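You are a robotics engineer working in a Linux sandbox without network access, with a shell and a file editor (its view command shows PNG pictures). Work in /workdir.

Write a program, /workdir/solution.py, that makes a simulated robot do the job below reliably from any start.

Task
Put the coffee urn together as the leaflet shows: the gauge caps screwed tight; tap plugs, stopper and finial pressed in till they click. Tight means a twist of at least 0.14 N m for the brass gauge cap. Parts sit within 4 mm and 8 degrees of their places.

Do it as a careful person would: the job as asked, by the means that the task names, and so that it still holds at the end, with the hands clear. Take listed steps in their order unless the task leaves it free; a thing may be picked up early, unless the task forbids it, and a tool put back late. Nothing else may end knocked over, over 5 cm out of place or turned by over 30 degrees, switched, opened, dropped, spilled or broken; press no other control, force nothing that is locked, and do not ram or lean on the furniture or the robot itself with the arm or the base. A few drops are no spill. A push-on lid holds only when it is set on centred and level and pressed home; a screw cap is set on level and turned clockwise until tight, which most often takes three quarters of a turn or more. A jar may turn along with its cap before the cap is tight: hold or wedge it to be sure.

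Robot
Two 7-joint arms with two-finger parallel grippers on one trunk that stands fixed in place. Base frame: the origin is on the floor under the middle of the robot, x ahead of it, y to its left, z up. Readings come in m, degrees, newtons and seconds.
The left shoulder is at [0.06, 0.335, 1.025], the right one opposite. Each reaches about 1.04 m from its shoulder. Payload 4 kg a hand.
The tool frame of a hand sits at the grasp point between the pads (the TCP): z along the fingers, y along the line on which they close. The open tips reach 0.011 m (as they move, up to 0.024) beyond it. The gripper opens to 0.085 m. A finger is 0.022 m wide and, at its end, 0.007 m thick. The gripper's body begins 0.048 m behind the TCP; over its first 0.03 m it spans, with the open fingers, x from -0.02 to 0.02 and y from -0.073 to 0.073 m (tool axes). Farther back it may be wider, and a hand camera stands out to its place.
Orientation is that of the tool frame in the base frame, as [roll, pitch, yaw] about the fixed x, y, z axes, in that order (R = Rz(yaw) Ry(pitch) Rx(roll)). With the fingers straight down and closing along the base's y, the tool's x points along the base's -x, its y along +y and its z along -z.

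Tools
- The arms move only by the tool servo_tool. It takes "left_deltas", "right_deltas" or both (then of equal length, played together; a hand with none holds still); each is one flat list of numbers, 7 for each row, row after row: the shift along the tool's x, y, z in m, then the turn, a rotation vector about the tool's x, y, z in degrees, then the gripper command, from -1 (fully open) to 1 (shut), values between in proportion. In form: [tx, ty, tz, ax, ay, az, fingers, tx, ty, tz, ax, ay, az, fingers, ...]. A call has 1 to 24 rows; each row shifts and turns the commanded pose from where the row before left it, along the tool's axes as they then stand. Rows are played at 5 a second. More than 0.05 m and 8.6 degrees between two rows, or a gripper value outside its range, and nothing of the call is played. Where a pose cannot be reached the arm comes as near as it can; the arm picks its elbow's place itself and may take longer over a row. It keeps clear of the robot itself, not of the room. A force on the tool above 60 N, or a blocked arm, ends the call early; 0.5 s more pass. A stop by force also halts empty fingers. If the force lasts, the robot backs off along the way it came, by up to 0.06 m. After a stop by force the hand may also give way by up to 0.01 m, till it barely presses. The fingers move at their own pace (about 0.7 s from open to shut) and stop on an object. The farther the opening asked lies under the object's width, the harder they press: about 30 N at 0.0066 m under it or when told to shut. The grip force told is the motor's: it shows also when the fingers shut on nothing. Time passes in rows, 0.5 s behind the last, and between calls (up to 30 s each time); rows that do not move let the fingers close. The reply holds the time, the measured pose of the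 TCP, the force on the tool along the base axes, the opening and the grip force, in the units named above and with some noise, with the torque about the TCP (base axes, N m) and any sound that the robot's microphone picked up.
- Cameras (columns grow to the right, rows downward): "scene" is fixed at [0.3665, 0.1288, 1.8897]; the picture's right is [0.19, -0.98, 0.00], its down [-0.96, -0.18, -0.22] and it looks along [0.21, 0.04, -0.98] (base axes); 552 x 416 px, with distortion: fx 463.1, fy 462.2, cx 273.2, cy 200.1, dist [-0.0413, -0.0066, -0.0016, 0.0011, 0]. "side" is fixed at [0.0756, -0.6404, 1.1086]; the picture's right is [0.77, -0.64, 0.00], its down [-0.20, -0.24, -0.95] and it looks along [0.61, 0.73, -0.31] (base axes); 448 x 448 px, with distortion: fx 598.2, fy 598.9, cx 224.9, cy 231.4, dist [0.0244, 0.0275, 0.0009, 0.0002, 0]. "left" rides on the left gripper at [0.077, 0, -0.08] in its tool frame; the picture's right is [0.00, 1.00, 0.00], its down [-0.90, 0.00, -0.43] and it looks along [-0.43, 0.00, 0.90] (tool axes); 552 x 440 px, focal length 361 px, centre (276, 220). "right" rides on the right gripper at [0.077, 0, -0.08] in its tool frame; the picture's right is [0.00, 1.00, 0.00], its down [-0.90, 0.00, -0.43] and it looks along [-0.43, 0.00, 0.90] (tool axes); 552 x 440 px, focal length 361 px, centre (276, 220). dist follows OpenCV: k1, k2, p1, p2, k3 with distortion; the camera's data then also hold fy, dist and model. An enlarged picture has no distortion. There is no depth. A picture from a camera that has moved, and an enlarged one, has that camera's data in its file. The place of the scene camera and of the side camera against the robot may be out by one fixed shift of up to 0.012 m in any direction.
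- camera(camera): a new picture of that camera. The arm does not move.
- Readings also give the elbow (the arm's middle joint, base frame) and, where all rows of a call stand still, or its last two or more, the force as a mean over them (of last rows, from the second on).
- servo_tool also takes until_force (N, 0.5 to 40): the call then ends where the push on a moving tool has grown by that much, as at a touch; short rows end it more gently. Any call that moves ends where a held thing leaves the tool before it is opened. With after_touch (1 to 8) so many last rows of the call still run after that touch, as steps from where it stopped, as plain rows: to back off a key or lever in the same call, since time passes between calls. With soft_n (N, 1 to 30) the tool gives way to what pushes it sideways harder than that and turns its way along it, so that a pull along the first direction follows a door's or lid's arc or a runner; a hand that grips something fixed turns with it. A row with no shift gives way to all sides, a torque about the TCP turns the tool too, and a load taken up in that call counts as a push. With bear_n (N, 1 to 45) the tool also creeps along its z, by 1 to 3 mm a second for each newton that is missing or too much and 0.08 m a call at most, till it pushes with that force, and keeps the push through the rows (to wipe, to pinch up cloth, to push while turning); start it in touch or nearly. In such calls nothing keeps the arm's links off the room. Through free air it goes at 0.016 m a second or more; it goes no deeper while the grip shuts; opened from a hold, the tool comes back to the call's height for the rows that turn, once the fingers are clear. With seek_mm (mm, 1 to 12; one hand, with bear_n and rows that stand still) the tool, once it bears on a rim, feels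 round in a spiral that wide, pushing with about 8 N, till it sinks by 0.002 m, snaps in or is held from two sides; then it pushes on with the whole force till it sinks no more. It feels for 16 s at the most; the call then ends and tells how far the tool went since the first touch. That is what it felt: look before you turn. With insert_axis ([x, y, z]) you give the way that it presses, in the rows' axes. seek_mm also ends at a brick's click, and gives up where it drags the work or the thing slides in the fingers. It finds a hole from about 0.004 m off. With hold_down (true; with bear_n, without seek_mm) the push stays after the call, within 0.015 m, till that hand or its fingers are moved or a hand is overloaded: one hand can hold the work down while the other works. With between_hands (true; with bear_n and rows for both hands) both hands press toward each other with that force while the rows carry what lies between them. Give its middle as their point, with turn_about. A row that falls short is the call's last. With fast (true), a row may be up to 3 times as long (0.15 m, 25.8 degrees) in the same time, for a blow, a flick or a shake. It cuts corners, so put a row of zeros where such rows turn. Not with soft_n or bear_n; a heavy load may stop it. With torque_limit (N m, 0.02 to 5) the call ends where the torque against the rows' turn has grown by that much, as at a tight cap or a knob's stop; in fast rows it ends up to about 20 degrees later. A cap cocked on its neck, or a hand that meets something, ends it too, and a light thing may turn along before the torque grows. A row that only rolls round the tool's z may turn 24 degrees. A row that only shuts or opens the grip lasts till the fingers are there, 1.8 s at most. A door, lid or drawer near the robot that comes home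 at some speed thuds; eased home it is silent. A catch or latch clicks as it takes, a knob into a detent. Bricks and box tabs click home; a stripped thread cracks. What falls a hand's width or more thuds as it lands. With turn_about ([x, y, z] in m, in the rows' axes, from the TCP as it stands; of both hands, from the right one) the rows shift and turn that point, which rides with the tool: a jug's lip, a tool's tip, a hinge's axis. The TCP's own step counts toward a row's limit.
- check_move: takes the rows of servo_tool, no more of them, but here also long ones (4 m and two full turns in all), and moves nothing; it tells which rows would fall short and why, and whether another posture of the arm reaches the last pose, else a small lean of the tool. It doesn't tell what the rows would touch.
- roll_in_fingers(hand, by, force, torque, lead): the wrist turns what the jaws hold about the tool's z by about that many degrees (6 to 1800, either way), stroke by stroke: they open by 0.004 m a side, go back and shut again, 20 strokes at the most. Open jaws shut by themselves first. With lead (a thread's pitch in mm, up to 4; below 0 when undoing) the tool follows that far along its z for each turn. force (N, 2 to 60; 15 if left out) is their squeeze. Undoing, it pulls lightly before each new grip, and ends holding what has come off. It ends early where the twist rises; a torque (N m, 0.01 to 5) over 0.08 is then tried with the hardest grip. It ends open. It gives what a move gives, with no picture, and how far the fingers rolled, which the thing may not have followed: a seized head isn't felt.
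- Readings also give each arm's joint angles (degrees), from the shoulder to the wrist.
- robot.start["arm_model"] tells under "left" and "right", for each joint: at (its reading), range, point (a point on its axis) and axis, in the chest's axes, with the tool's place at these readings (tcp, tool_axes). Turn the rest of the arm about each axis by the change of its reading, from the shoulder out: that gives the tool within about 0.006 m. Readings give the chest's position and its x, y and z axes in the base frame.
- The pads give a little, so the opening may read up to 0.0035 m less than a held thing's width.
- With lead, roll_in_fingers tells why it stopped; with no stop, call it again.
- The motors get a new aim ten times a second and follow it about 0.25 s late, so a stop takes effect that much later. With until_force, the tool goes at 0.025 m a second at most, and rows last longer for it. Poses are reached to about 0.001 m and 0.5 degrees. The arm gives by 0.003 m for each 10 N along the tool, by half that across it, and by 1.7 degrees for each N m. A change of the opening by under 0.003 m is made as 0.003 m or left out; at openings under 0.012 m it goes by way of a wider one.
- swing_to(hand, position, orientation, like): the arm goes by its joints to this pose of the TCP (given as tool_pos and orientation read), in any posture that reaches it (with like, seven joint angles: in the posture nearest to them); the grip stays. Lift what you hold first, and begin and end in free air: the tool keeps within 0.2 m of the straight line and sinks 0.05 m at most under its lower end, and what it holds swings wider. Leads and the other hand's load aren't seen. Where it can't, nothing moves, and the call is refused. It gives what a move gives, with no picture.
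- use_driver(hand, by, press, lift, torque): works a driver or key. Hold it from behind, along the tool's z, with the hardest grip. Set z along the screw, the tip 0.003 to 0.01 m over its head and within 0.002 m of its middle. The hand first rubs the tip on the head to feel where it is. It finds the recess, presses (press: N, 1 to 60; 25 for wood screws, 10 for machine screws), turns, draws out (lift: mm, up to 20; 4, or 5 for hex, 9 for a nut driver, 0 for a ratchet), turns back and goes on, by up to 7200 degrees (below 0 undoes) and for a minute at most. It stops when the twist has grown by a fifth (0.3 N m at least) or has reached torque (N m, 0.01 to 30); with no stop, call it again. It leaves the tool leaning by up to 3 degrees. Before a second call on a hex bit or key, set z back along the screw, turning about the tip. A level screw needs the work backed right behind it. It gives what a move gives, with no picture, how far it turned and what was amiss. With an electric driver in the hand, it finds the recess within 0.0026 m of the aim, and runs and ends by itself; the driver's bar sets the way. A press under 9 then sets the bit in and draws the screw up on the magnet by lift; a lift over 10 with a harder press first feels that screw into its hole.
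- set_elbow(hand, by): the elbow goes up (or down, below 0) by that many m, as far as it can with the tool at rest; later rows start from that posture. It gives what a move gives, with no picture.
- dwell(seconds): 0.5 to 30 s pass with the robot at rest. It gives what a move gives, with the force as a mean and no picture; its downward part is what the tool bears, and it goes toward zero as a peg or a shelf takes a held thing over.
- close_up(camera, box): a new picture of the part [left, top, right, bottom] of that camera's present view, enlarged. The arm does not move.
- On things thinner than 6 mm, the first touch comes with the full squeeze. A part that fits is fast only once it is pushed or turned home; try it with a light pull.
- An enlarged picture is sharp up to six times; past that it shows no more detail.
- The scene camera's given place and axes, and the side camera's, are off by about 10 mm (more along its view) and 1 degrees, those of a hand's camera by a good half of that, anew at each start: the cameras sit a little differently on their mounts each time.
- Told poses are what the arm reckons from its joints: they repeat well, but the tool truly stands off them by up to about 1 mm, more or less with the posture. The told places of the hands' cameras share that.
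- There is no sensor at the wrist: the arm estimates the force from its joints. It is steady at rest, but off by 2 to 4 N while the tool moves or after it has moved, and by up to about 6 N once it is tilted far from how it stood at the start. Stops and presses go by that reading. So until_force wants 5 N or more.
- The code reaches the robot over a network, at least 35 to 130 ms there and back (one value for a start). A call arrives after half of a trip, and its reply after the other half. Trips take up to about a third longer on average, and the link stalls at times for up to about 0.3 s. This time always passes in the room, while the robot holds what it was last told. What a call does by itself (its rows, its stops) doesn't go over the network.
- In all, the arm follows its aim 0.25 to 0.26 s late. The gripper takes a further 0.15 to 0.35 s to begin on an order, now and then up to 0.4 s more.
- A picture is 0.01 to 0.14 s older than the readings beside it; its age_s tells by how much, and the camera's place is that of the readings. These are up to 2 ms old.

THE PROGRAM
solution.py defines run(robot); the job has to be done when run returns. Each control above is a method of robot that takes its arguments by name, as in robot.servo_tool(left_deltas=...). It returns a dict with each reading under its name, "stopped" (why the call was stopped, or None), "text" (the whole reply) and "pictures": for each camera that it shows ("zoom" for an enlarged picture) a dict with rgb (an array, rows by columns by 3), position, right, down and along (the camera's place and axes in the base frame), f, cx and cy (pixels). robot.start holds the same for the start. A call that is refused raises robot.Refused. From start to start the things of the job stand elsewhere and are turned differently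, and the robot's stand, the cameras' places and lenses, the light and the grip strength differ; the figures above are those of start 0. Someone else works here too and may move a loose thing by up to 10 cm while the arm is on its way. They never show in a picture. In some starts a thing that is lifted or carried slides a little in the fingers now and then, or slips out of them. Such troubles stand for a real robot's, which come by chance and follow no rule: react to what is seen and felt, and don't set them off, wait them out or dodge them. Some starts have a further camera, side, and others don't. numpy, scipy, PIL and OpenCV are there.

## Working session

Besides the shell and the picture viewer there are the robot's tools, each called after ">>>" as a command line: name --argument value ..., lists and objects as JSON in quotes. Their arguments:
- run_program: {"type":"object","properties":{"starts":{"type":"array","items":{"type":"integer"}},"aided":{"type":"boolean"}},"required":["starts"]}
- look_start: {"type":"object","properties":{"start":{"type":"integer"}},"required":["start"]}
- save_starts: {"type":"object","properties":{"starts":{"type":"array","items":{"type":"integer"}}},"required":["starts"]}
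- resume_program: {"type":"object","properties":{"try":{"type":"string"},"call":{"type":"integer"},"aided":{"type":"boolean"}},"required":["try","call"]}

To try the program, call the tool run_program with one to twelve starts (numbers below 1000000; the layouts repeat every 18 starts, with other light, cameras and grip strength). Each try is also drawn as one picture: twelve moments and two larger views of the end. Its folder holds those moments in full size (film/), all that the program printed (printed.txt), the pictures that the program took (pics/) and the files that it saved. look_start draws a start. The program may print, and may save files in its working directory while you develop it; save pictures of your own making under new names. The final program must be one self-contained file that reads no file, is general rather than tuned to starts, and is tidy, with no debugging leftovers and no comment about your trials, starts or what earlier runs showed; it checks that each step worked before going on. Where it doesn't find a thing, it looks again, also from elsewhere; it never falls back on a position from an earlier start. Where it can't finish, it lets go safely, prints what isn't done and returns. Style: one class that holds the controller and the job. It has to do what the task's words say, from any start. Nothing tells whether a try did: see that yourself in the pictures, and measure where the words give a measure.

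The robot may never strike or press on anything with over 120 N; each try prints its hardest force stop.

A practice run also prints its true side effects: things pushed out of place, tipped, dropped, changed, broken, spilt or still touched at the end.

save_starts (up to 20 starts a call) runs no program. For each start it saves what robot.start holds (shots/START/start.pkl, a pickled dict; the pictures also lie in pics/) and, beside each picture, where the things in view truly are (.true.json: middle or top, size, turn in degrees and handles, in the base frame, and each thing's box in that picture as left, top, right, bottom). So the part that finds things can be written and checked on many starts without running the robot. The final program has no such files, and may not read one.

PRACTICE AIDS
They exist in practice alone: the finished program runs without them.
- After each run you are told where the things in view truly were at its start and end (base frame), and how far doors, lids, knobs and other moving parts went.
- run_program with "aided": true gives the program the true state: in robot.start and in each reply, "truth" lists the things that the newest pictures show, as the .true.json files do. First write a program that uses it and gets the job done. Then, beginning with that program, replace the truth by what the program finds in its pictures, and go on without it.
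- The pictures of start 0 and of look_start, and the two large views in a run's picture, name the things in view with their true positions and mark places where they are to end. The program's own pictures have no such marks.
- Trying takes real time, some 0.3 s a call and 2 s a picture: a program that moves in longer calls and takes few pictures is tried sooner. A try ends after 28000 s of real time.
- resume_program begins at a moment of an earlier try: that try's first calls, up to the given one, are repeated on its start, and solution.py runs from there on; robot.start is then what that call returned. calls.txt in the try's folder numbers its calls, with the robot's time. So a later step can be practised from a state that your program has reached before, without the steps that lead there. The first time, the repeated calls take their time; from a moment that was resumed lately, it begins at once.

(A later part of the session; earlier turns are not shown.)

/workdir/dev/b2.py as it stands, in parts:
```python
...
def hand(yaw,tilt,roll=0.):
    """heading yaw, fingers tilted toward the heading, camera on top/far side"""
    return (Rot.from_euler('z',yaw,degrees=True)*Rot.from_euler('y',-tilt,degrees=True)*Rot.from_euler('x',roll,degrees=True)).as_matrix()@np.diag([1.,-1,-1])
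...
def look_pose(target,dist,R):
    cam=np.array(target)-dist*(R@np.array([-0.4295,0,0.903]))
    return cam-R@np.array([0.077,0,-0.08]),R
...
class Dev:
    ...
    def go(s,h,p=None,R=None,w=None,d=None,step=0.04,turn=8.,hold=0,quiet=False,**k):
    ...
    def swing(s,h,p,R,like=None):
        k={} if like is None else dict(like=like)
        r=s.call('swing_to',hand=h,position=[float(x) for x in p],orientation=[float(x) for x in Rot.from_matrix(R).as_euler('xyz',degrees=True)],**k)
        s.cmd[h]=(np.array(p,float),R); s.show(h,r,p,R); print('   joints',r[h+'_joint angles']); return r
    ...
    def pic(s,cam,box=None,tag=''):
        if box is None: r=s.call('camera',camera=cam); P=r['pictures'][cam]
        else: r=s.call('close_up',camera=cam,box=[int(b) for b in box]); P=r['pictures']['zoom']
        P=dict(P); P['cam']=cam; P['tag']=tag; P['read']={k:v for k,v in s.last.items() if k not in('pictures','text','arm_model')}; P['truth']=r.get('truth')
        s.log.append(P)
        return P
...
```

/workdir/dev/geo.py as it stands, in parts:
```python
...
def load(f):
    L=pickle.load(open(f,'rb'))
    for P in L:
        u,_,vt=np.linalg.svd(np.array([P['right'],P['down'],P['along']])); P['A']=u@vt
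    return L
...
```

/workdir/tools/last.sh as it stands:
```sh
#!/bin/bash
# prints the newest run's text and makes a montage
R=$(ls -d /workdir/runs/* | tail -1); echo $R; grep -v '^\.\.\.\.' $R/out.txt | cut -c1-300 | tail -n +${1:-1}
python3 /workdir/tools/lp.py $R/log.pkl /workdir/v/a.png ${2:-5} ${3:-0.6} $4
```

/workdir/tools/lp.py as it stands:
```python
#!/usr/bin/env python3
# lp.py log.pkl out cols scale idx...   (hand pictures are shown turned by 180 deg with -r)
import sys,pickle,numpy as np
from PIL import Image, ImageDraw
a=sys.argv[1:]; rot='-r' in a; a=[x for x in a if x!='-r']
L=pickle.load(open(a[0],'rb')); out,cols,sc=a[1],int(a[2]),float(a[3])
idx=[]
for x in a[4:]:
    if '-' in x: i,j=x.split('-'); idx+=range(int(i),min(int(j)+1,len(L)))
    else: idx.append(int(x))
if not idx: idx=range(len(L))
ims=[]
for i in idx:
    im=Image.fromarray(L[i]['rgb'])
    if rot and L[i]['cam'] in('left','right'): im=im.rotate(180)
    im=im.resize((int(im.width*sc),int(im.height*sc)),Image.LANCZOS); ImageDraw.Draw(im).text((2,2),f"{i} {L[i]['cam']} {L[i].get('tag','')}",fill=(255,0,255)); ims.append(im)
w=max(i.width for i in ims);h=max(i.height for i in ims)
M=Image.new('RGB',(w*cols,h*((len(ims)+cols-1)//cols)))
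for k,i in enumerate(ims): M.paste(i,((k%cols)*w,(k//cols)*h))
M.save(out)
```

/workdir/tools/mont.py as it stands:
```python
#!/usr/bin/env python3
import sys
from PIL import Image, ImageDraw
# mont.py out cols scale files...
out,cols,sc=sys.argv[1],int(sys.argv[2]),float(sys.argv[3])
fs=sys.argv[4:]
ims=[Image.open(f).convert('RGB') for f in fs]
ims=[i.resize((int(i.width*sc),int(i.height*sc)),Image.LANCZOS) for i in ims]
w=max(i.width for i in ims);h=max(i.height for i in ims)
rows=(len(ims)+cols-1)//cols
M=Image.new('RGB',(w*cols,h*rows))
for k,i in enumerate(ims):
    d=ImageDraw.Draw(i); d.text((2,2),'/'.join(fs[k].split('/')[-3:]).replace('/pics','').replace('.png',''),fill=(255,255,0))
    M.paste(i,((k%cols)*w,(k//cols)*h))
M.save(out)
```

```bash
cd /workdir; tools/last.sh 1 8 0.37 | sed 's/T=\[[^]]*\]//'
```

```text
/workdir/runs/015_start0
t=384.8 l [0.6228 0.1483 0.9843] e[ 0.1 -0.4 -0.2][0. 0. 0.] F=[0.2,0.0,0.2]  w=0.0411 gf=0.1 
t=387.5 l [0.6234 0.0699 0.9783] e[0.8 0.1 0.5][ 0.2 -0.1  0.3] F=[-1.2,0.2,0.7]  w=0.0411 gf=0.0 
t=389.4 l [0.6228 0.07   0.9482] e[0.2 0.2 0.4][0.2 0.  0.3] F=[-0.5,0.4,0.5]  w=0.0411 gf=0.0 
t=449.7 l [0.6228 0.0689 0.946 ]  F=[-0.6,-0.7,1.1]  w=0.0415 gf=0.1 ['fingers rolled: 750.0','strokes: 5']
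   brass gauge cap [-92.4  41.2 200. ] -130.0 0 [0.906, 0.934]
   brass gauge cap [-92.4 -38.8 201. ] -157.0 0 [0.907, 0.935]
t=490.4 l [0.6222 0.069  0.9454]  F=[0.6,-0.8,-0.2]  w=0.0415 gf=0.0 ['fingers rolled: 335.0','strokes: 4','stopped: the twist at the wrist rose to the torque asked for']
   brass gauge cap [-92.4  41.2 200. ] -130.0 0 [0.906, 0.934]
   brass gauge cap [-92.4 -38.8 200. ] -126.0 0 [0.906, 0.934]
t=491.5 l [0.6223 0.0691 1.0056] e[0.1 0.1 0.2][-0.1 -0.1 -0. ] F=[-0.8,0.3,-0.4]  w=0.0415 gf=0.1 
t=502.0 l [0.5501 0.3502 1.0502] e[0.1 0.2 0.2][ 0.2 -0.  -0.2] F=[-0.9,0.7,-0.2]  w=0.0415 gf=0.1 
   joints [-10.4, 9.3, -8.3, 101.3, 0.5, 44.6, 2.5]
t=508.7 r [ 0.5432 -0.281   0.7595] e[-1.8 -1.6  0. ][-0.2  0.4 -0.3] F=[-0.6,-0.2,2.3]  w=0.0428 gf=0.0 
t=509.9 r [ 0.5434 -0.2813  0.7598] e[-1.6 -1.9  0.3][-0.2  0.4 -0.3] F=[-0.7,-0.2,1.7]  w=0.0292 gf=30.0 
t=512.2 r [ 0.544  -0.2817  0.7898] e[-1.  -2.3  0.3][-0.2  0.4 -0.3] F=[-0.9,-0.1,1.5]  w=0.0292 gf=30.0 
   black filler stopper [-165.4 -385.8   44. ] -122.0 0 [0.75, 0.778]
t=517.5 r [0.7151 0.0048 0.9492] e[-0.1 -0.9 -1.3][-0.3  0.1 -0.3] F=[-0.1,-0.8,-0.2]  w=0.0292 gf=30.0 
   black filler stopper [  1.6 -96.8 203. ] -87.0 0 [0.909, 0.937]
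t=520.5 r [0.7148 0.0039 0.9327] e[-0.4 -1.8 37.2][ 0.2 -0.3 -0.1] F=[-0.3,-0.1,1.2]  w=0.0292 gf=29.6 ['heard: snap','stopped in row 11 (rthe force on the tool changed by as mu']
   black filler stopper [  1.6 -97.8 188. ] -88.0 0 [0.894, 0.922]
t=522.0 r [0.7149 0.004  0.9326] e[-0.3 -1.7 -0.1][-0.4  0.2 -0.1] F=[0.1,-0.1,0.3]  w=0.0422 gf=0.0 
t=523.0 r [0.7145 0.0043 0.973 ] e[-0.7 -1.4  0.3][-0.5  0.1 -0.1] F=[-0.8,-1.3,0.0]  w=0.0422 gf=0.0 
   black filler stopper [  1.6 -97.8 188. ] -88.0 0 [0.894, 0.922]
t=525.9 r [ 0.5496 -0.3012  1.0519] e[-0.4 -1.2  1.9][-0.2  0.3 -0.2] F=[-0.9,0.0,1.8]  w=0.0422 gf=0.1 
t=531.8 l [0.7601 0.3413 0.8515] e[-0.4  0.5  0.1][ 0.3  0.3 -0.2] F=[0.1,1.3,-1.0]  w=0.0224 gf=0.1 
t=533.2 l [0.76   0.3406 0.8515] e[-0.5 -0.1  0.1][ 0.4  0.2 -0.3] F=[0.5,0.6,-1.1]  w=0.0051 gf=28.2 
t=535.3 l [0.7604 0.3414 0.8819] e[-0.1  0.6  0.5][ 0.3 -0.  -0.2] F=[0.2,1.4,-4.6]  w=0.0051 gf=28.5 
   inner coffee pot [ 53.6 182.2  91. ] -91.0 0 [0.75, 0.871]
t=539.8 l [0.7071 0.1615 1.0479] e[-1.  -1.   1.5][ 0.1 -0.2 -0.2] F=[0.2,-0.4,-2.5]  w=0.0051 gf=28.8 
   inner coffee pot [  0.6   2.2 255. ] -91.0 0 [0.914, 1.035]
t=547.0 l [0.7067 0.1618 0.9415] e[-1.4 -0.8 10.1][ 0.1 -0.  -0.1] F=[0.9,-1.8,-1.5]  w=0.0054 gf=28.5 ['stopped in row 5 (lee force on the tool changed by as much']
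   inner coffee pot [  0.6   2.2 150. ] -90.0 0 [0.81, 0.931]
t=548.5 l [0.7068 0.1629 0.9416] e[-1.3  0.3  0.1][ 0.   0.  -0.1] F=[1.3,2.9,-1.7]  w=0.018 gf=0.0 
t=549.5 l [0.7063 0.1629 0.9813] e[-1.8  0.3 -0.2][ 0.1  0.1 -0.2] F=[-0.2,3.0,-1.9]  w=0.018 gf=0.0 
   inner coffee pot [  0.6   2.2 150. ] -90.0 0 [0.81, 0.93]
t=556.4 l [0.7778 0.5252 0.798 ] e[-0.7  1.   1.6][ 0.   0.  -0.1] F=[-0.1,0.7,-1.1]  w=0.0221 gf=0.1 
t=557.8 l [0.7779 0.5252 0.7981] e[-0.6  1.   1.7][-0.1  0.  -0.1] F=[0.3,1.0,-0.6]  w=0.0027 gf=25.5 
t=559.9 l [0.7776 0.5254 0.828 ] e[-0.9  1.1  1.6][ 0.1 -0.  -0.1] F=[1.2,2.6,-1.5]  w=0.0031 gf=25.8 
   brass filter basket [ 66.6 374.2  59. ] -101.0 2 [0.746, 0.811]
t=567.1 l [0.7089 0.1569 1.0113] e[-1.2  0.9 -0.1][ 0.2 -0.  -0.1] F=[-0.1,0.9,-2.3]  w=0.0031 gf=25.2 
   brass filter basket [ -0.4   5.2 242. ] -101.0 2 [0.929, 0.995]
t=571.0 l [0.7095 0.157  0.9631] e[-0.6  1.  11.7][-0.  -0.1 -0.1] F=[-1.0,0.1,-0.7]  w=0.0027 gf=25.5 ['stopped in row 15 (lhe force on the tool changed by as muc']
   brass filter basket [ -0.4   4.2 196. ] -101.0 0 [0.885, 0.946]
t=572.4 l [0.7085 0.1567 0.963 ] e[-1.6  0.7 -0.1][-0.  -0.1 -0.1] F=[-0.6,2.4,-0.6]  w=0.018 gf=0.1 
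t=573.3 l [0.7088 0.156  1.0017] e[-1.3 -0.  -1.4][ 0.1  0.1 -0.2] F=[0.4,1.4,-1.7]  w=0.018 gf=0.0 
   brass filter basket [ -1.4   4.2 195. ] -101.0 0 [0.885, 0.946]
t=580.2 l [0.593  0.5066 0.7565] e[-1.   1.6  1. ][ 0.1 -0.  -0.5] F=[-1.5,-1.0,0.0]  w=0.0299 gf=0.0 
t=581.6 l [0.5937 0.5066 0.7569] e[-0.3  1.6  1.4][ 0.1 -0.  -0.5] F=[-0.3,0.4,-0.3]  w=0.0177 gf=29.3 
t=583.7 l [0.5934 0.5065 0.7868] e[-0.6  1.5  1.3][ 0.1 -0.  -0.5] F=[0.1,2.2,-2.5]  w=0.0177 gf=29.8 
   water spreader [-118.4  399.2   43. ] -81.0 0 [0.75, 0.776]
t=589.6 l [0.7115 0.1108 0.9846] e[-2.1  1.  -0.9][ 0.2 -0.  -0.3] F=[-0.7,-0.2,-1.9]  w=0.0177 gf=30.0 
   water spreader [  0.6   3.2 241. ] -81.0 0 [0.947, 0.974]
t=592.2 l [0.7119 0.1107 0.9598] e[-1.7  0.9 29.3][ 0.2 -0.1 -0.3] F=[-1.4,1.9,-0.1]  w=0.0177 gf=28.9 ['stopped in row 9 (lee force on the tool changed by as much']
   water spreader [  0.6   3.2 216. ] -81.0 0 [0.923, 0.949]
t=593.7 l [0.712  0.1107 0.9598] e[-1.6  0.9  0. ][ 0.2 -0.1 -0.3] F=[-1.2,1.8,-0.6]  w=0.0286 gf=0.0 
t=594.7 l [0.7119 0.1108 0.9992] e[-1.7  1.  -0.6][ 0.2 -0.1 -0.3] F=[-0.2,0.0,-1.1]  w=0.0286 gf=0.1 
   water spreader [  0.6   3.2 216. ] -81.0 0 [0.923, 0.949]
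t=597.0 l [0.5494 0.3511 1.0513] e[-0.6  1.1  1.3][ 0.1 -0.  -0.4] F=[-0.9,-0.3,-2.3]  w=0.0286 gf=0.0 
t=603.5 r [ 0.8265 -0.1408  0.8094] e[-2.  -2.1 -0.5][-0.5  0.3 -0.4] F=[-2.4,2.3,2.8]  w=0.0388 gf=0.0 
t=604.8 r [ 0.8278 -0.1421  0.8094] e[-0.7 -3.4 -0.5][-0.4  0.2 -0.4] F=[-2.2,2.8,2.1]  w=0.0248 gf=29.5 
t=606.9 r [ 0.8278 -0.1412  0.839 ] e[-0.7 -2.5 -0.9][-0.5  0.3 -0.4] F=[-1.6,1.2,0.5]  w=0.0248 gf=29.8 
   domed urn lid [ 120.6 -248.8   75. ] -102.0 0 [0.75, 0.841]
t=612.5 r [0.712  0.1051 1.0414] e[ 0.9 -0.8 -1.5][-0.   0.3 -0.2] F=[-1.6,0.6,-0.2]  w=0.0248 gf=30.0 
   domed urn lid [  3.6   0.2 277. ] -82.0 0 [0.951, 1.043]
t=616.1 r [0.7106 0.1052 0.9992] e[-0.5 -0.7 21.3][ 0.   0.3 -0.3] F=[-1.3,0.6,1.9]  w=0.0248 gf=29.5 ['stopped in row 14 (rthe force on the tool changed by as mu']
   domed urn lid [  1.6   0.2 235. ] -82.0 0 [0.91, 1.001]
t=617.6 r [0.7107 0.1041 0.9995] e[-0.4 -1.8  0.3][ 0.   0.3 -0.3] F=[-1.4,0.1,2.0]  w=0.0401 gf=0.1 
t=619.2 r [0.7113 0.1048 1.0385] e[ 0.2 -1.1 -0.7][ 0.   0.3 -0.3] F=[-1.1,1.0,2.2]  w=0.0401 gf=0.1 
   domed urn lid [  1.6   0.2 235. ] -82.0 0 [0.91, 1.001]
t=621.5 r [ 0.7111 -0.0446  1.0399] e[ 0.  -0.5  0.7][-0.2  0.4 -0.1] F=[-1.3,0.4,1.9]  w=0.0401 gf=0.0 
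t=628.4 r [ 0.7104 -0.1242  0.757 ] e[-1.3 -2.9  1.1][-0.2  0.5 -0.2] F=[-1.6,2.0,1.9]  w=0.0401 gf=0.1 
t=629.8 r [ 0.7102 -0.1242  0.757 ] e[-1.5 -2.9  1.1][-0.2  0.5 -0.2] F=[-1.7,2.1,2.1]  w=0.0241 gf=29.2 
t=631.9 r [ 0.7099 -0.1234  0.7871] e[-1.8 -2.1  1.2][-0.2  0.5 -0.2] F=[-2.3,0.4,1.2]  w=0.0241 gf=30.1 
   brass finial [   3.6 -229.8   49. ] -114.0 1 [0.75, 0.788]
t=638.4 r [0.7118 0.105  1.0453] e[ 0.7 -0.9 -0.6][-0.4  0.4 -0.1] F=[-0.3,2.6,1.1]  w=0.0241 gf=29.6 
   brass finial [  4.6   1.2 307. ] -99.0 1 [1.008, 1.046]
t=642.0 r [0.7099 0.105  1.0261] e[-1.2 -0.9 35.2][ 0.9 -1.2 -0.1] F=[-3.4,0.6,4.0]  w=0.0241 gf=29.9 ['heard: snap','stopped in row 14 (rthe force on the tool changed by as mu']
   brass finial [  2.6   1.2 289. ] -100.0 0 [0.99, 1.027]
t=643.4 r [0.7106 0.1052 1.025 ] e[-0.5 -0.7 -1.1][ 0.9 -1.2 -0.1] F=[-1.1,1.1,1.1]  w=0.0401 gf=0.0 
t=644.6 r [0.7096 0.1048 1.066 ] e[-1.5 -1.1 -0.1][ 0.9 -1.2  0. ] F=[-1.9,0.3,1.2]  w=0.0401 gf=0.1 
   brass finial [  2.6   1.2 289. ] -100.0 0 [0.99, 1.027]
t=647.5 r [ 0.5477 -0.3021  1.0906] e[-2.3 -2.1 -9.4][ 1.2 -1.2  0.3] F=[-0.7,1.9,1.7]  w=0.0401 gf=0.1 
```

View /workdir/v/a.png

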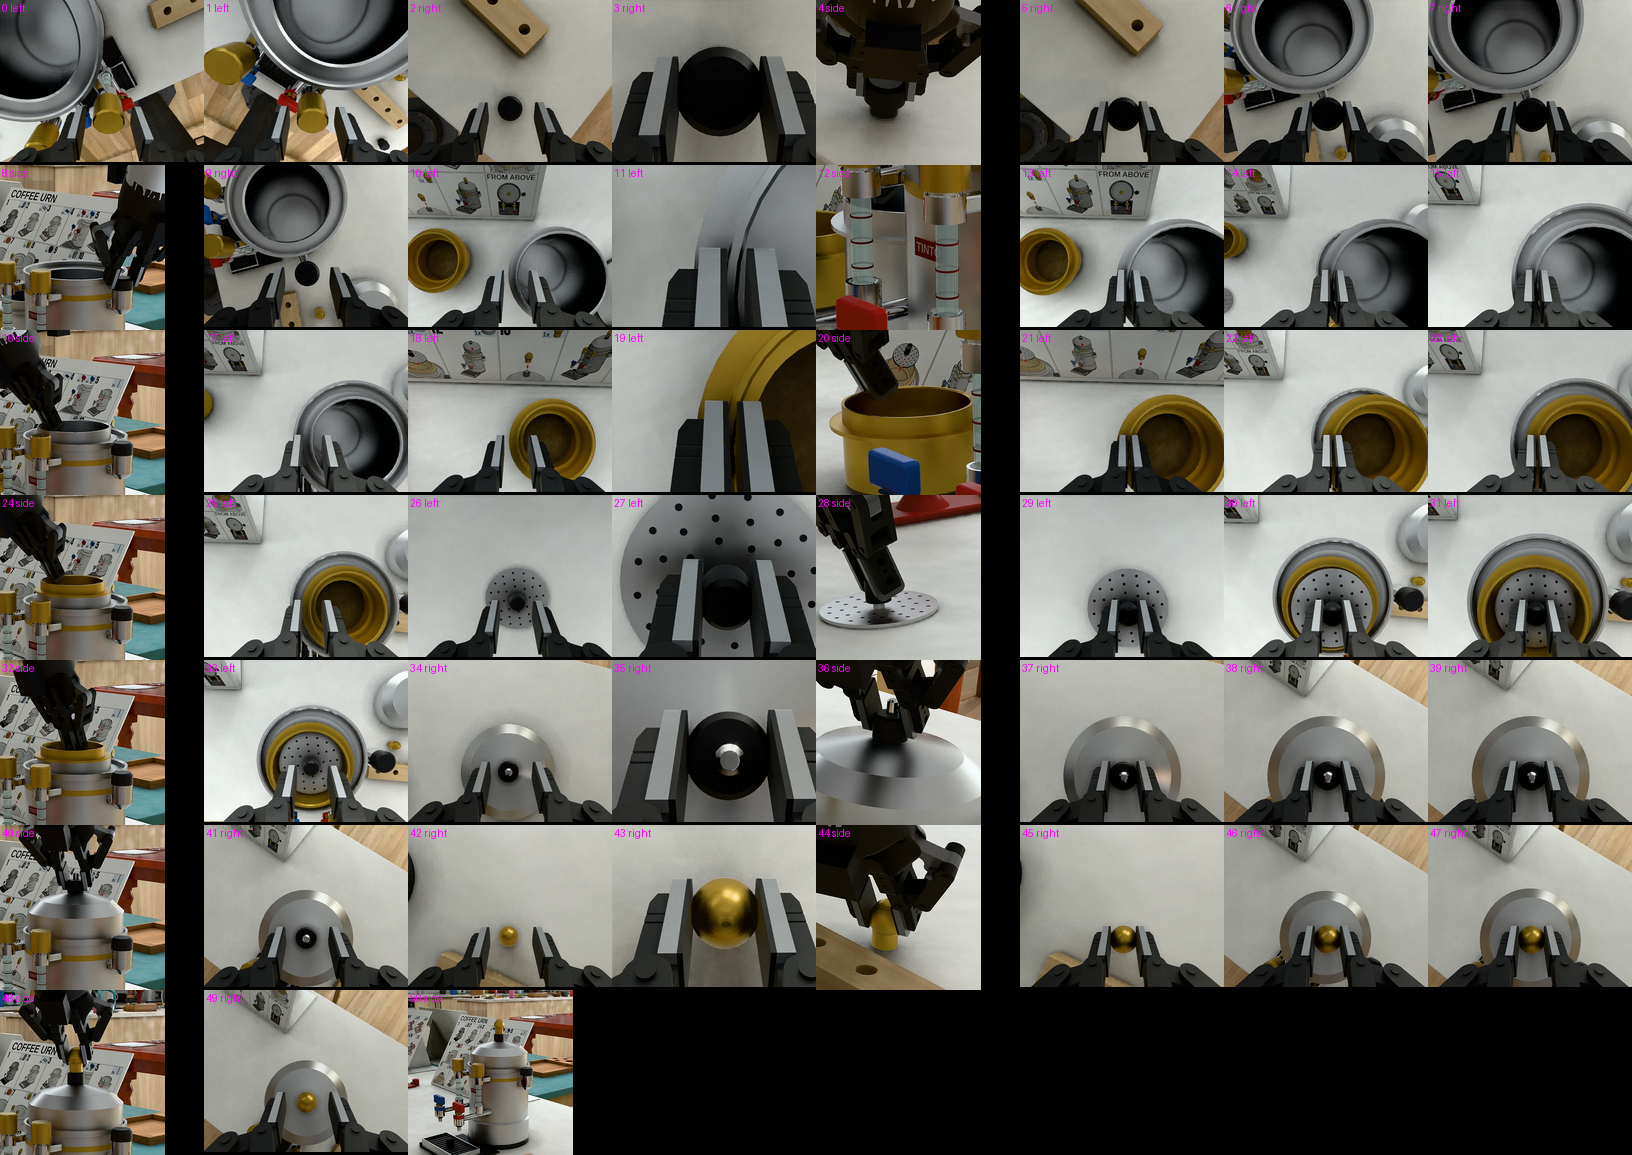

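```bash
cd /workdir; python3 tools/mont.py v/a.png 6 0.5 $(for i in $(seq 0 17); do echo shots/$i/pics/000_scene.png; done); python3 tools/mont.py v/b.png 6 0.5 $(for i in $(seq 0 17); do echo shots/$i/pics/000_left.png; done); python3 -c "
import pickle
s=pickle.load(open('shots/3/start.pkl','rb'))
print(s['arm_model'])
for i in range(18):
    s=pickle.load(open(f'shots/{i}/start.pkl','rb')); print(i,s['left_tool_pos'],s['left_orientation'],s['right_tool_pos'],s['right_orientation'],s['chest position'],list(s['pictures']))
"
```

```text
{'left': {'at': [-17.0, 22.02, -61.02, 81.11, 19.17, 87.94, 137.15], 'range': [[-175.0, 175.0], [-126.0, 126.0], [-175.0, 175.0], [2.0, 145.0], [-175.0, 175.0], [-117.0, 117.0], [-175.0, 175.0]], 'point': [[0.06, 0.33, -0.1284], [0.0584, 0.3351, 0.0], [0.132, 0.3643, 0.195], [0.2034, 0.3829, 0.3922], [0.352, 0.2367, 0.3867], [0.4295, 0.1646, 0.3829], [0.4293, 0.1645, 0.2154]], 'axis': [[0.0, 0.0, -1.0], [-0.2924, 0.9563, 0.0], [0.3585, 0.1096, 0.9271], [0.6339, 0.7004, -0.3279], [0.7325, -0.6798, -0.0362], [0.6803, 0.7329, 0.0003], [0.0, 0.0004, -1.0]], 'slides': [False, False, False, False, False, False, False], 'tcp': [0.4293, 0.1646, 0.0734], 'tool_axes': [[-1.0, 0.0003, 0.0], [0.0003, 1.0, 0.0004], [0.0, 0.0004, -1.0]]}, 'right': {'at': [-36.39, 33.79, -80.45, 80.37, 33.3, 92.71, 139.61], 'range': [[-175.0, 175.0], [-126.0, 126.0], [-175.0, 175.0], [2.0, 145.0], [-175.0, 175.0], [-117.0, 117.0], [-175.0, 175.0]], 'point': [[0.06, -0.33, -0.1284], [0.0568, -0.3343, 0.0], [0.1472, -0.4089, 0.1748], [0.2378, -0.4743, 0.3532], [0.3929, -0.3356, 0.3667], [0.4734, -0.2669, 0.3718], [0.4734, -0.2667, 0.2043]], 'axis': [[0.0, 0.0, 1.0], [0.5933, 0.805, 0.0], [-0.4477, 0.33, -0.8311], [-0.5613, 0.6198, 0.5484], [-0.7611, -0.6468, -0.048], [-0.6476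, 0.762, 0.0001], [-0.0004, -0.0005, 1.0]], 'slides': [False, False, False, False, False, False, False], 'tcp': [0.4734, -0.2666, 0.0623], 'tool_axes': [[-1.0, 0.0005, -0.0004], [0.0005, 1.0, 0.0005], [0.0004, 0.0005, -1.0]]}}
0 [0.4395, 0.1331, 1.0429] [179.9, 0.0, 179.9] [0.4048, -0.2182, 1.088] [180.0, 0.1, -180.0] [-0.0001, -0.0001, 1.0248] ['scene', 'right', 'left', 'side']
1 [0.4526, 0.0816, 1.06] [180.0, 0.0, 180.0] [0.4837, -0.2475, 1.0526] [180.0, 0.0, 179.9] [-0.0002, 0.0001, 1.0246] ['scene', 'right', 'left', 'side']
2 [0.4966, 0.2216, 1.0568] [-179.9, 0.1, -180.0] [0.4114, -0.2053, 1.0843] [179.9, 0.0, 180.0] [-0.0, -0.0001, 1.0249] ['scene', 'right', 'left', 'side']
3 [0.4292, 0.1645, 1.0982] [-180.0, 0.0, 180.0] [0.4733, -0.2668, 1.0871] [180.0, 0.0, 179.9] [-0.0, -0.0001, 1.0247] ['scene', 'right', 'left', 'side']
4 [0.441, 0.1313, 1.0962] [-180.0, 0.0, 179.9] [0.5185, -0.3534, 1.0219] [-180.0, 0.1, 179.9] [-0.0, 0.0001, 1.0248] ['scene', 'right', 'left', 'side']
5 [0.4453, 0.1138, 1.0937] [180.0, 0.0, 179.9] [0.4616, -0.2878, 1.0775] [-179.9, 0.2, -180.0] [-0.0001, 0.0003, 1.0249] ['scene', 'right', 'left', 'side']
6 [0.4343, 0.1514, 1.0909] [-179.9, 0.1, 180.0] [0.4692, -0.275, 1.0382] [-180.0, 0.1, 179.9] [-0.0001, 0.0001, 1.0249] ['scene', 'right', 'left', 'side']
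7 [0.4261, 0.1729, 1.0649] [180.0, 0.0, 179.9] [0.4625, -0.2858, 1.0513] [179.9, 0.0, 179.9] [0.0002, 0.0001, 1.0251] ['scene', 'right', 'left', 'side']
8 [0.5179, 0.1637, 1.0395] [-180.0, 0.0, 179.9] [0.4853, -0.2447, 1.0671] [-180.0, 0.1, 179.9] [-0.0001, 0.0, 1.0251] ['scene', 'right', 'left', 'side']
9 [0.4501, 0.0931, 1.0633] [180.0, 0.0, -180.0] [0.4142, -0.1996, 1.0737] [-180.0, 0.0, -180.0] [0.0001, 0.0, 1.0246] ['scene', 'right', 'left', 'side']
10 [0.501, 0.2095, 1.0229] [180.0, 0.1, 180.0] [0.4693, -0.2729, 1.0105] [180.0, 0.0, 180.0] [-0.0, 0.0002, 1.0247] ['scene', 'right', 'left', 'side']
11 [0.4396, 0.1328, 1.0705] [-180.0, -0.1, 179.9] [0.4721, -0.2697, 1.0523] [179.9, 0.0, 179.9] [-0.0001, 0.0, 1.0249] ['scene', 'right', 'left', 'side']
12 [0.5118, 0.1826, 1.0447] [179.9, -0.1, -179.9] [0.4105, -0.2084, 1.0805] [180.0, 0.1, 179.9] [0.0002, 0.0, 1.0248] ['scene', 'right', 'left', 'side']
13 [0.4325, 0.1561, 1.0766] [-179.9, 0.1, 180.0] [0.41, -0.208, 1.0959] [180.0, 0.0, 179.9] [-0.0003, -0.0, 1.0247] ['scene', 'right', 'left', 'side']
14 [0.4431, 0.1225, 1.0493] [180.0, 0.0, -180.0] [0.4168, -0.1941, 1.1159] [179.9, 0.1, 179.9] [-0.0001, 0.0002, 1.0248] ['scene', 'right', 'left', 'side']
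15 [0.4341, 0.1519, 1.0953] [-180.0, 0.0, 179.9] [0.4876, -0.2396, 1.0417] [-180.0, 0.0, 179.9] [0.0001, 0.0001, 1.0249] ['scene', 'right', 'left', 'side']
16 [0.4394, 0.1346, 1.0911] [180.0, 0.0, 179.9] [0.4798, -0.2549, 1.0505] [-180.0, 0.0, 179.9] [-0.0, -0.0001, 1.0249] ['scene', 'right', 'left', 'side']
17 [0.5122, 0.1808, 1.0104] [-179.9, 0.0, 179.9] [0.4705, -0.2721, 1.0782] [180.0, 0.1, 179.9] [0.0001, -0.0001, 1.025] ['scene', 'right', 'left', 'side']
```

View /workdir/v/a.png

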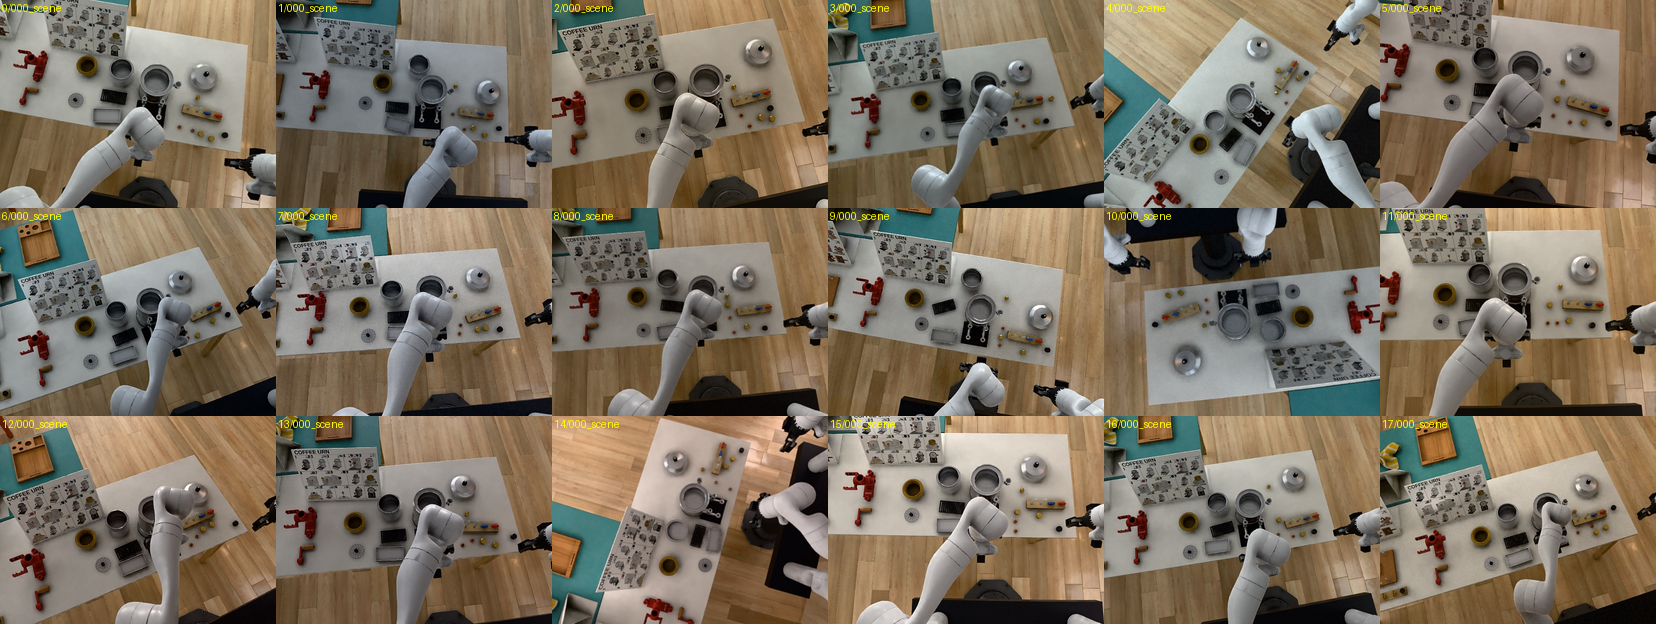

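```bash
cd /workdir; cat > dev/s1.py <<'EOF'
def camat(c,R): return np.array(c)-R@np.array([0.077,0,-0.08]),R
def wd(h,p,R): return np.linalg.norm(p-0.31*R[:,2]-np.array([0.06,0.335 if h=='left' else -0.335,1.025]))
def job(d):
    like=[0,20,0,100,0,50,0]
    for h,y in(('left',0.36),('right',-0.3)):
        p=d.cmd[h][0].copy(); p[2]=1.12; d.go(h,p,quiet=True)
        d.swing(h,[0.5,y,1.12],hand(0,25),like=like)
    d.pic('scene')
    u=np.array([0.67,0.11,0.87])
    V={'left':[camat([0.68,0.40,1.22],hand(0,25)),camat([0.68,0.12,1.22],hand(0,25)),look_pose(u,0.27,hand(-85,25)),look_pose(u,0.26,hand(-35,55)),look_pose(u,0.27,hand(20,50)),look_pose(u,0.27,hand(45,10)),look_pose(u,0.26,hand(-20,15))],
       'right':[camat([0.68,-0.16,1.22],hand(0,25)),camat([0.66,0.04,1.2],hand(20,30)),look_pose(u,0.27,hand(100,35)),look_pose(u,0.26,hand(55,55)),look_pose(u,0.27,hand(0,50)),look_pose(u,0.26,hand(-15,25)),look_pose(u,0.25,hand(50,20))]}
    for h,y in(('left',0.4),('right',-0.3)):
        for k,(p,R) in enumerate(V[h]):
            print(h,k,round(wd(h,p,R),3)); d.go(h,p,R,hold=2); print(d.last[h+'_joint angles'])
            d.pic(h,tag=f'{k}')
            if k<2:
                for b in((0,0,276,220),(276,0,552,220),(0,220,276,440),(276,220,552,440)): d.pic(h,b,tag=f'{k}z')
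            else: d.pic(h,(92,40,460,333),tag=f'{k}z')
        d.go(h,[0.5,y,1.12],hand(0,25))
EOF
cat dev/b2.py dev/s1.py > solution.py
```

```text
(no output)
```

>>> run_program --starts '[0]' --aided true

```text
start 0: the program ran to its end; ended at 65 s after 61 calls; force stops 0; side effects: none; picture: runs/016_start0/film.png
truly, at the start (base frame, m): inner coffee pot middle [0.769, 0.288, 0.78], turned -90.0 degrees; brass filter basket middle [0.785, 0.478, 0.75], turned -98.0 degrees; water spreader middle [0.597, 0.505, 0.733], turned -81.0 degrees; domed urn lid middle [0.835, -0.137, 0.765], turned -102.0 degrees; urn drip tray middle [0.545, 0.327, 0.73], turned -81.0 degrees; black drip grid middle [0.65, 0.311, 0.734], turned -90.0 degrees; gauge glass middle [0.648, -0.075, 0.777], turned -95.0 degrees; orange gauge seal middle [0.552, -0.048, 0.724], turned -111.0 degrees; gauge glass middle [0.645, -0.122, 0.777], turned -95.0 degrees; orange gauge seal middle [0.546, -0.117, 0.724], turned -94.0 degrees; brass finial middle [0.718, -0.119, 0.738], turned -112.0 degrees; brass gauge cap middle [0.536, -0.157, 0.734], turned -94.0 degrees; blue tap plug middle [0.641, -0.172, 0.748], turned -95.0 degrees; brass gauge cap middle [0.52, -0.212, 0.734], turned -87.0 degrees; red tap plug middle [0.636, -0.228, 0.748], turned -95.0 degrees; black filler stopper middle [0.549, -0.276, 0.734], turned -121.0 degrees
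truly, at the end (base frame, m): inner coffee pot middle [0.769, 0.288, 0.78], turned -90.0 degrees; brass filter basket middle [0.785, 0.478, 0.75], turned -98.0 degrees; water spreader middle [0.597, 0.505, 0.733], turned -81.0 degrees; domed urn lid middle [0.835, -0.137, 0.765], turned -102.0 degrees; urn drip tray middle [0.545, 0.327, 0.73], turned -81.0 degrees; black drip grid middle [0.65, 0.311, 0.734], turned -90.0 degrees; gauge glass middle [0.648, -0.075, 0.777], turned -95.0 degrees; orange gauge seal middle [0.552, -0.048, 0.724], turned -111.0 degrees; gauge glass middle [0.645, -0.122, 0.777], turned -95.0 degrees; orange gauge seal middle [0.546, -0.117, 0.724], turned -94.0 degrees; brass finial middle [0.718, -0.119, 0.738], turned -112.0 degrees; brass gauge cap middle [0.536, -0.157, 0.734], turned -94.0 degrees; blue tap plug middle [0.641, -0.172, 0.748], turned -95.0 degrees; brass gauge cap middle [0.52, -0.212, 0.734], turned -87.0 degrees; red tap plug middle [0.636, -0.228, 0.748], turned -95.0 degrees; black filler stopper middle [0.549, -0.276, 0.734], turned -121.0 degrees
```

```bash
cd /workdir; tools/last.sh 1 8 0.37 | sed 's/T=\[[^]]*\]//'
```

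```text
/workdir/runs/016_start0
t=8.5 l [0.5001 0.36   1.12  ] e[0.1 0.  0. ][ 0.1 -0.1 -0.1] F=[-0.1,-0.2,-0.9]  w=0.0853 gf=0.0 
   joints [-16.7, 0.2, -10.9, 98.2, -2.9, 56.7, 6.9]
t=17.6 r [ 0.4996 -0.3     1.1205] e[-0.4  0.   0.5][ 0.1 -0.1  0.1] F=[0.0,1.3,1.4]  w=0.0853 gf=0.1 
   joints [-21.6, 0.6, -26.9, 97.7, 2.7, 56.8, -6.0]
left 0 0.589
t=19.5 l [0.6439 0.4001 1.1141] e[-0.1  0.1 -0.9][ 0.1 -0.1 -0.2] F=[0.6,-0.1,-2.9]  w=0.0853 gf=0.0 
[-15.0, 20.5, -9.1, 74.3, 0.2, 60.5, 7.2]
left 1 0.624
t=22.7 l [0.6439 0.1201 1.1148] e[-0.1  0.1 -0.2][ 0.1 -0.2 -0.2] F=[0.4,2.0,-1.8]  w=0.0853 gf=0.1 
[20.3, 26.4, -7.9, 65.2, 15.9, 66.5, -30.0]
left 2 0.666
t=26.6 l [0.6666 0.1439 1.0347] e[-0.4  0.1 -0.2][ 0.  -0.2  0.1] F=[0.5,1.1,-1.8]  w=0.0853 gf=0.0 
[-9.3, 47.1, -39.0, 50.5, 4.5, 79.3, 67.4]
left 3 0.345
t=29.6 l [0.5828 0.1715 0.9872] e[0.4 0.2 0. ][-0.2 -0.2 -0.1] F=[1.2,2.9,-1.5]  w=0.0853 gf=0.0 
[-44.6, 36.8, -66.7, 125.1, -23.6, -14.5, 60.0]
left 4 0.483
t=32.5 l [0.5754 0.0756 1.0047] e[-0.2 -0.  -0.4][-0.   0.1 -0.3] F=[0.6,1.0,-2.6]  w=0.0853 gf=0.0 
[24.0, 33.2, -37.4, 99.2, -101.2, -68.8, 62.3]
left 5 0.709
t=35.1 l [0.6771 0.1167 1.0377] e[ 0.1 -0.3 -0.4][0.1 0.1 0.1] F=[-0.6,0.4,-0.5]  w=0.0853 gf=0.0 
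[13.8, 54.1, -43.1, 30.8, -135.5, -99.9, 102.1]
left 6 0.64
t=38.2 l [0.6632 0.1126 1.0291] e[-0.6  0.4  0.6][-0.1  0.1  0.1] F=[0.7,0.0,-0.4]  w=0.0853 gf=0.0 
[-4.6, 48.2, -62.2, 58.9, -132.5, -79.1, 154.8]
t=40.9 l [0.4991 0.4001 1.1205] e[-0.9  0.1  0.5][0.1 0.  0.1] F=[-0.3,2.1,-2.5]  w=0.0853 gf=0.0 
right 0 0.611
t=43.1 r [ 0.6444 -0.1603  1.1149] e[ 0.4 -0.3 -0.1][ 0.1 -0.1  0.1] F=[-0.4,0.2,1.8]  w=0.0853 gf=0.0 
[4.1, 26.3, -27.8, 68.2, 25.0, 66.6, -32.5]
right 1 0.628
t=45.8 r [0.6348 0.0312 1.0918] e[-0.1  0.3 -0.4][ 0.   0.  -0.1] F=[-0.5,0.8,1.7]  w=0.0853 gf=0.0 
[19.7, 34.1, -31.4, 63.2, 32.4, 60.7, -32.0]
right 2 0.73
t=49.7 r [0.6803 0.0482 1.0266] e[-0.5 -0.7  0.1][ 0.1 -0.1  0.2] F=[1.6,-2.5,-1.0]  w=0.0853 gf=0.2 
[12.0, 67.5, -62.6, 14.3, 24.4, 94.2, 69.1]
right 3 0.452
t=52.9 r [0.6086 0.0223 0.9869] e[-0.1 -0.1 -0.3][0.1 0.  0.3] F=[-0.3,0.7,2.4]  w=0.0853 gf=0.1 
[-13.7, 41.3, -51.7, 104.7, 18.4, -1.1, 20.8]
right 4 0.552
t=56.5 r [0.5696 0.1097 1.0049] e[ 0.  -0.3 -0.2][-0.1 -0.   0. ] F=[-1.1,2.2,3.6]  w=0.0853 gf=0.0 
[96.1, 57.1, 79.2, 86.5, -36.3, 35.5, -26.0]
right 5 0.721
t=58.8 r [0.6367 0.1183 1.0247] e[-0.5 -0.5 -0.2][-0.1 -0.2  0.3] F=[-1.1,1.3,1.9]  w=0.0853 gf=0.1 
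[58.8, 59.8, 61.0, 28.1, -32.7, 87.1, -46.5]
right 6 0.693
t=61.9 r [0.656  0.0931 1.0172] e[-0.3 -0.6 -0.1][-0.  -0.2  0.1] F=[0.8,-0.6,1.5]  w=0.0853 gf=0.0 
[45.3, 50.4, 38.6, 42.2, -38.8, 76.3, 30.6]
t=65.0 r [ 0.4992 -0.3011  1.1188] e[-0.8 -1.1 -1.2][ 0.4 -0.2 -0.1] F=[-0.9,1.0,2.2]  w=0.0853 gf=0.1 
```

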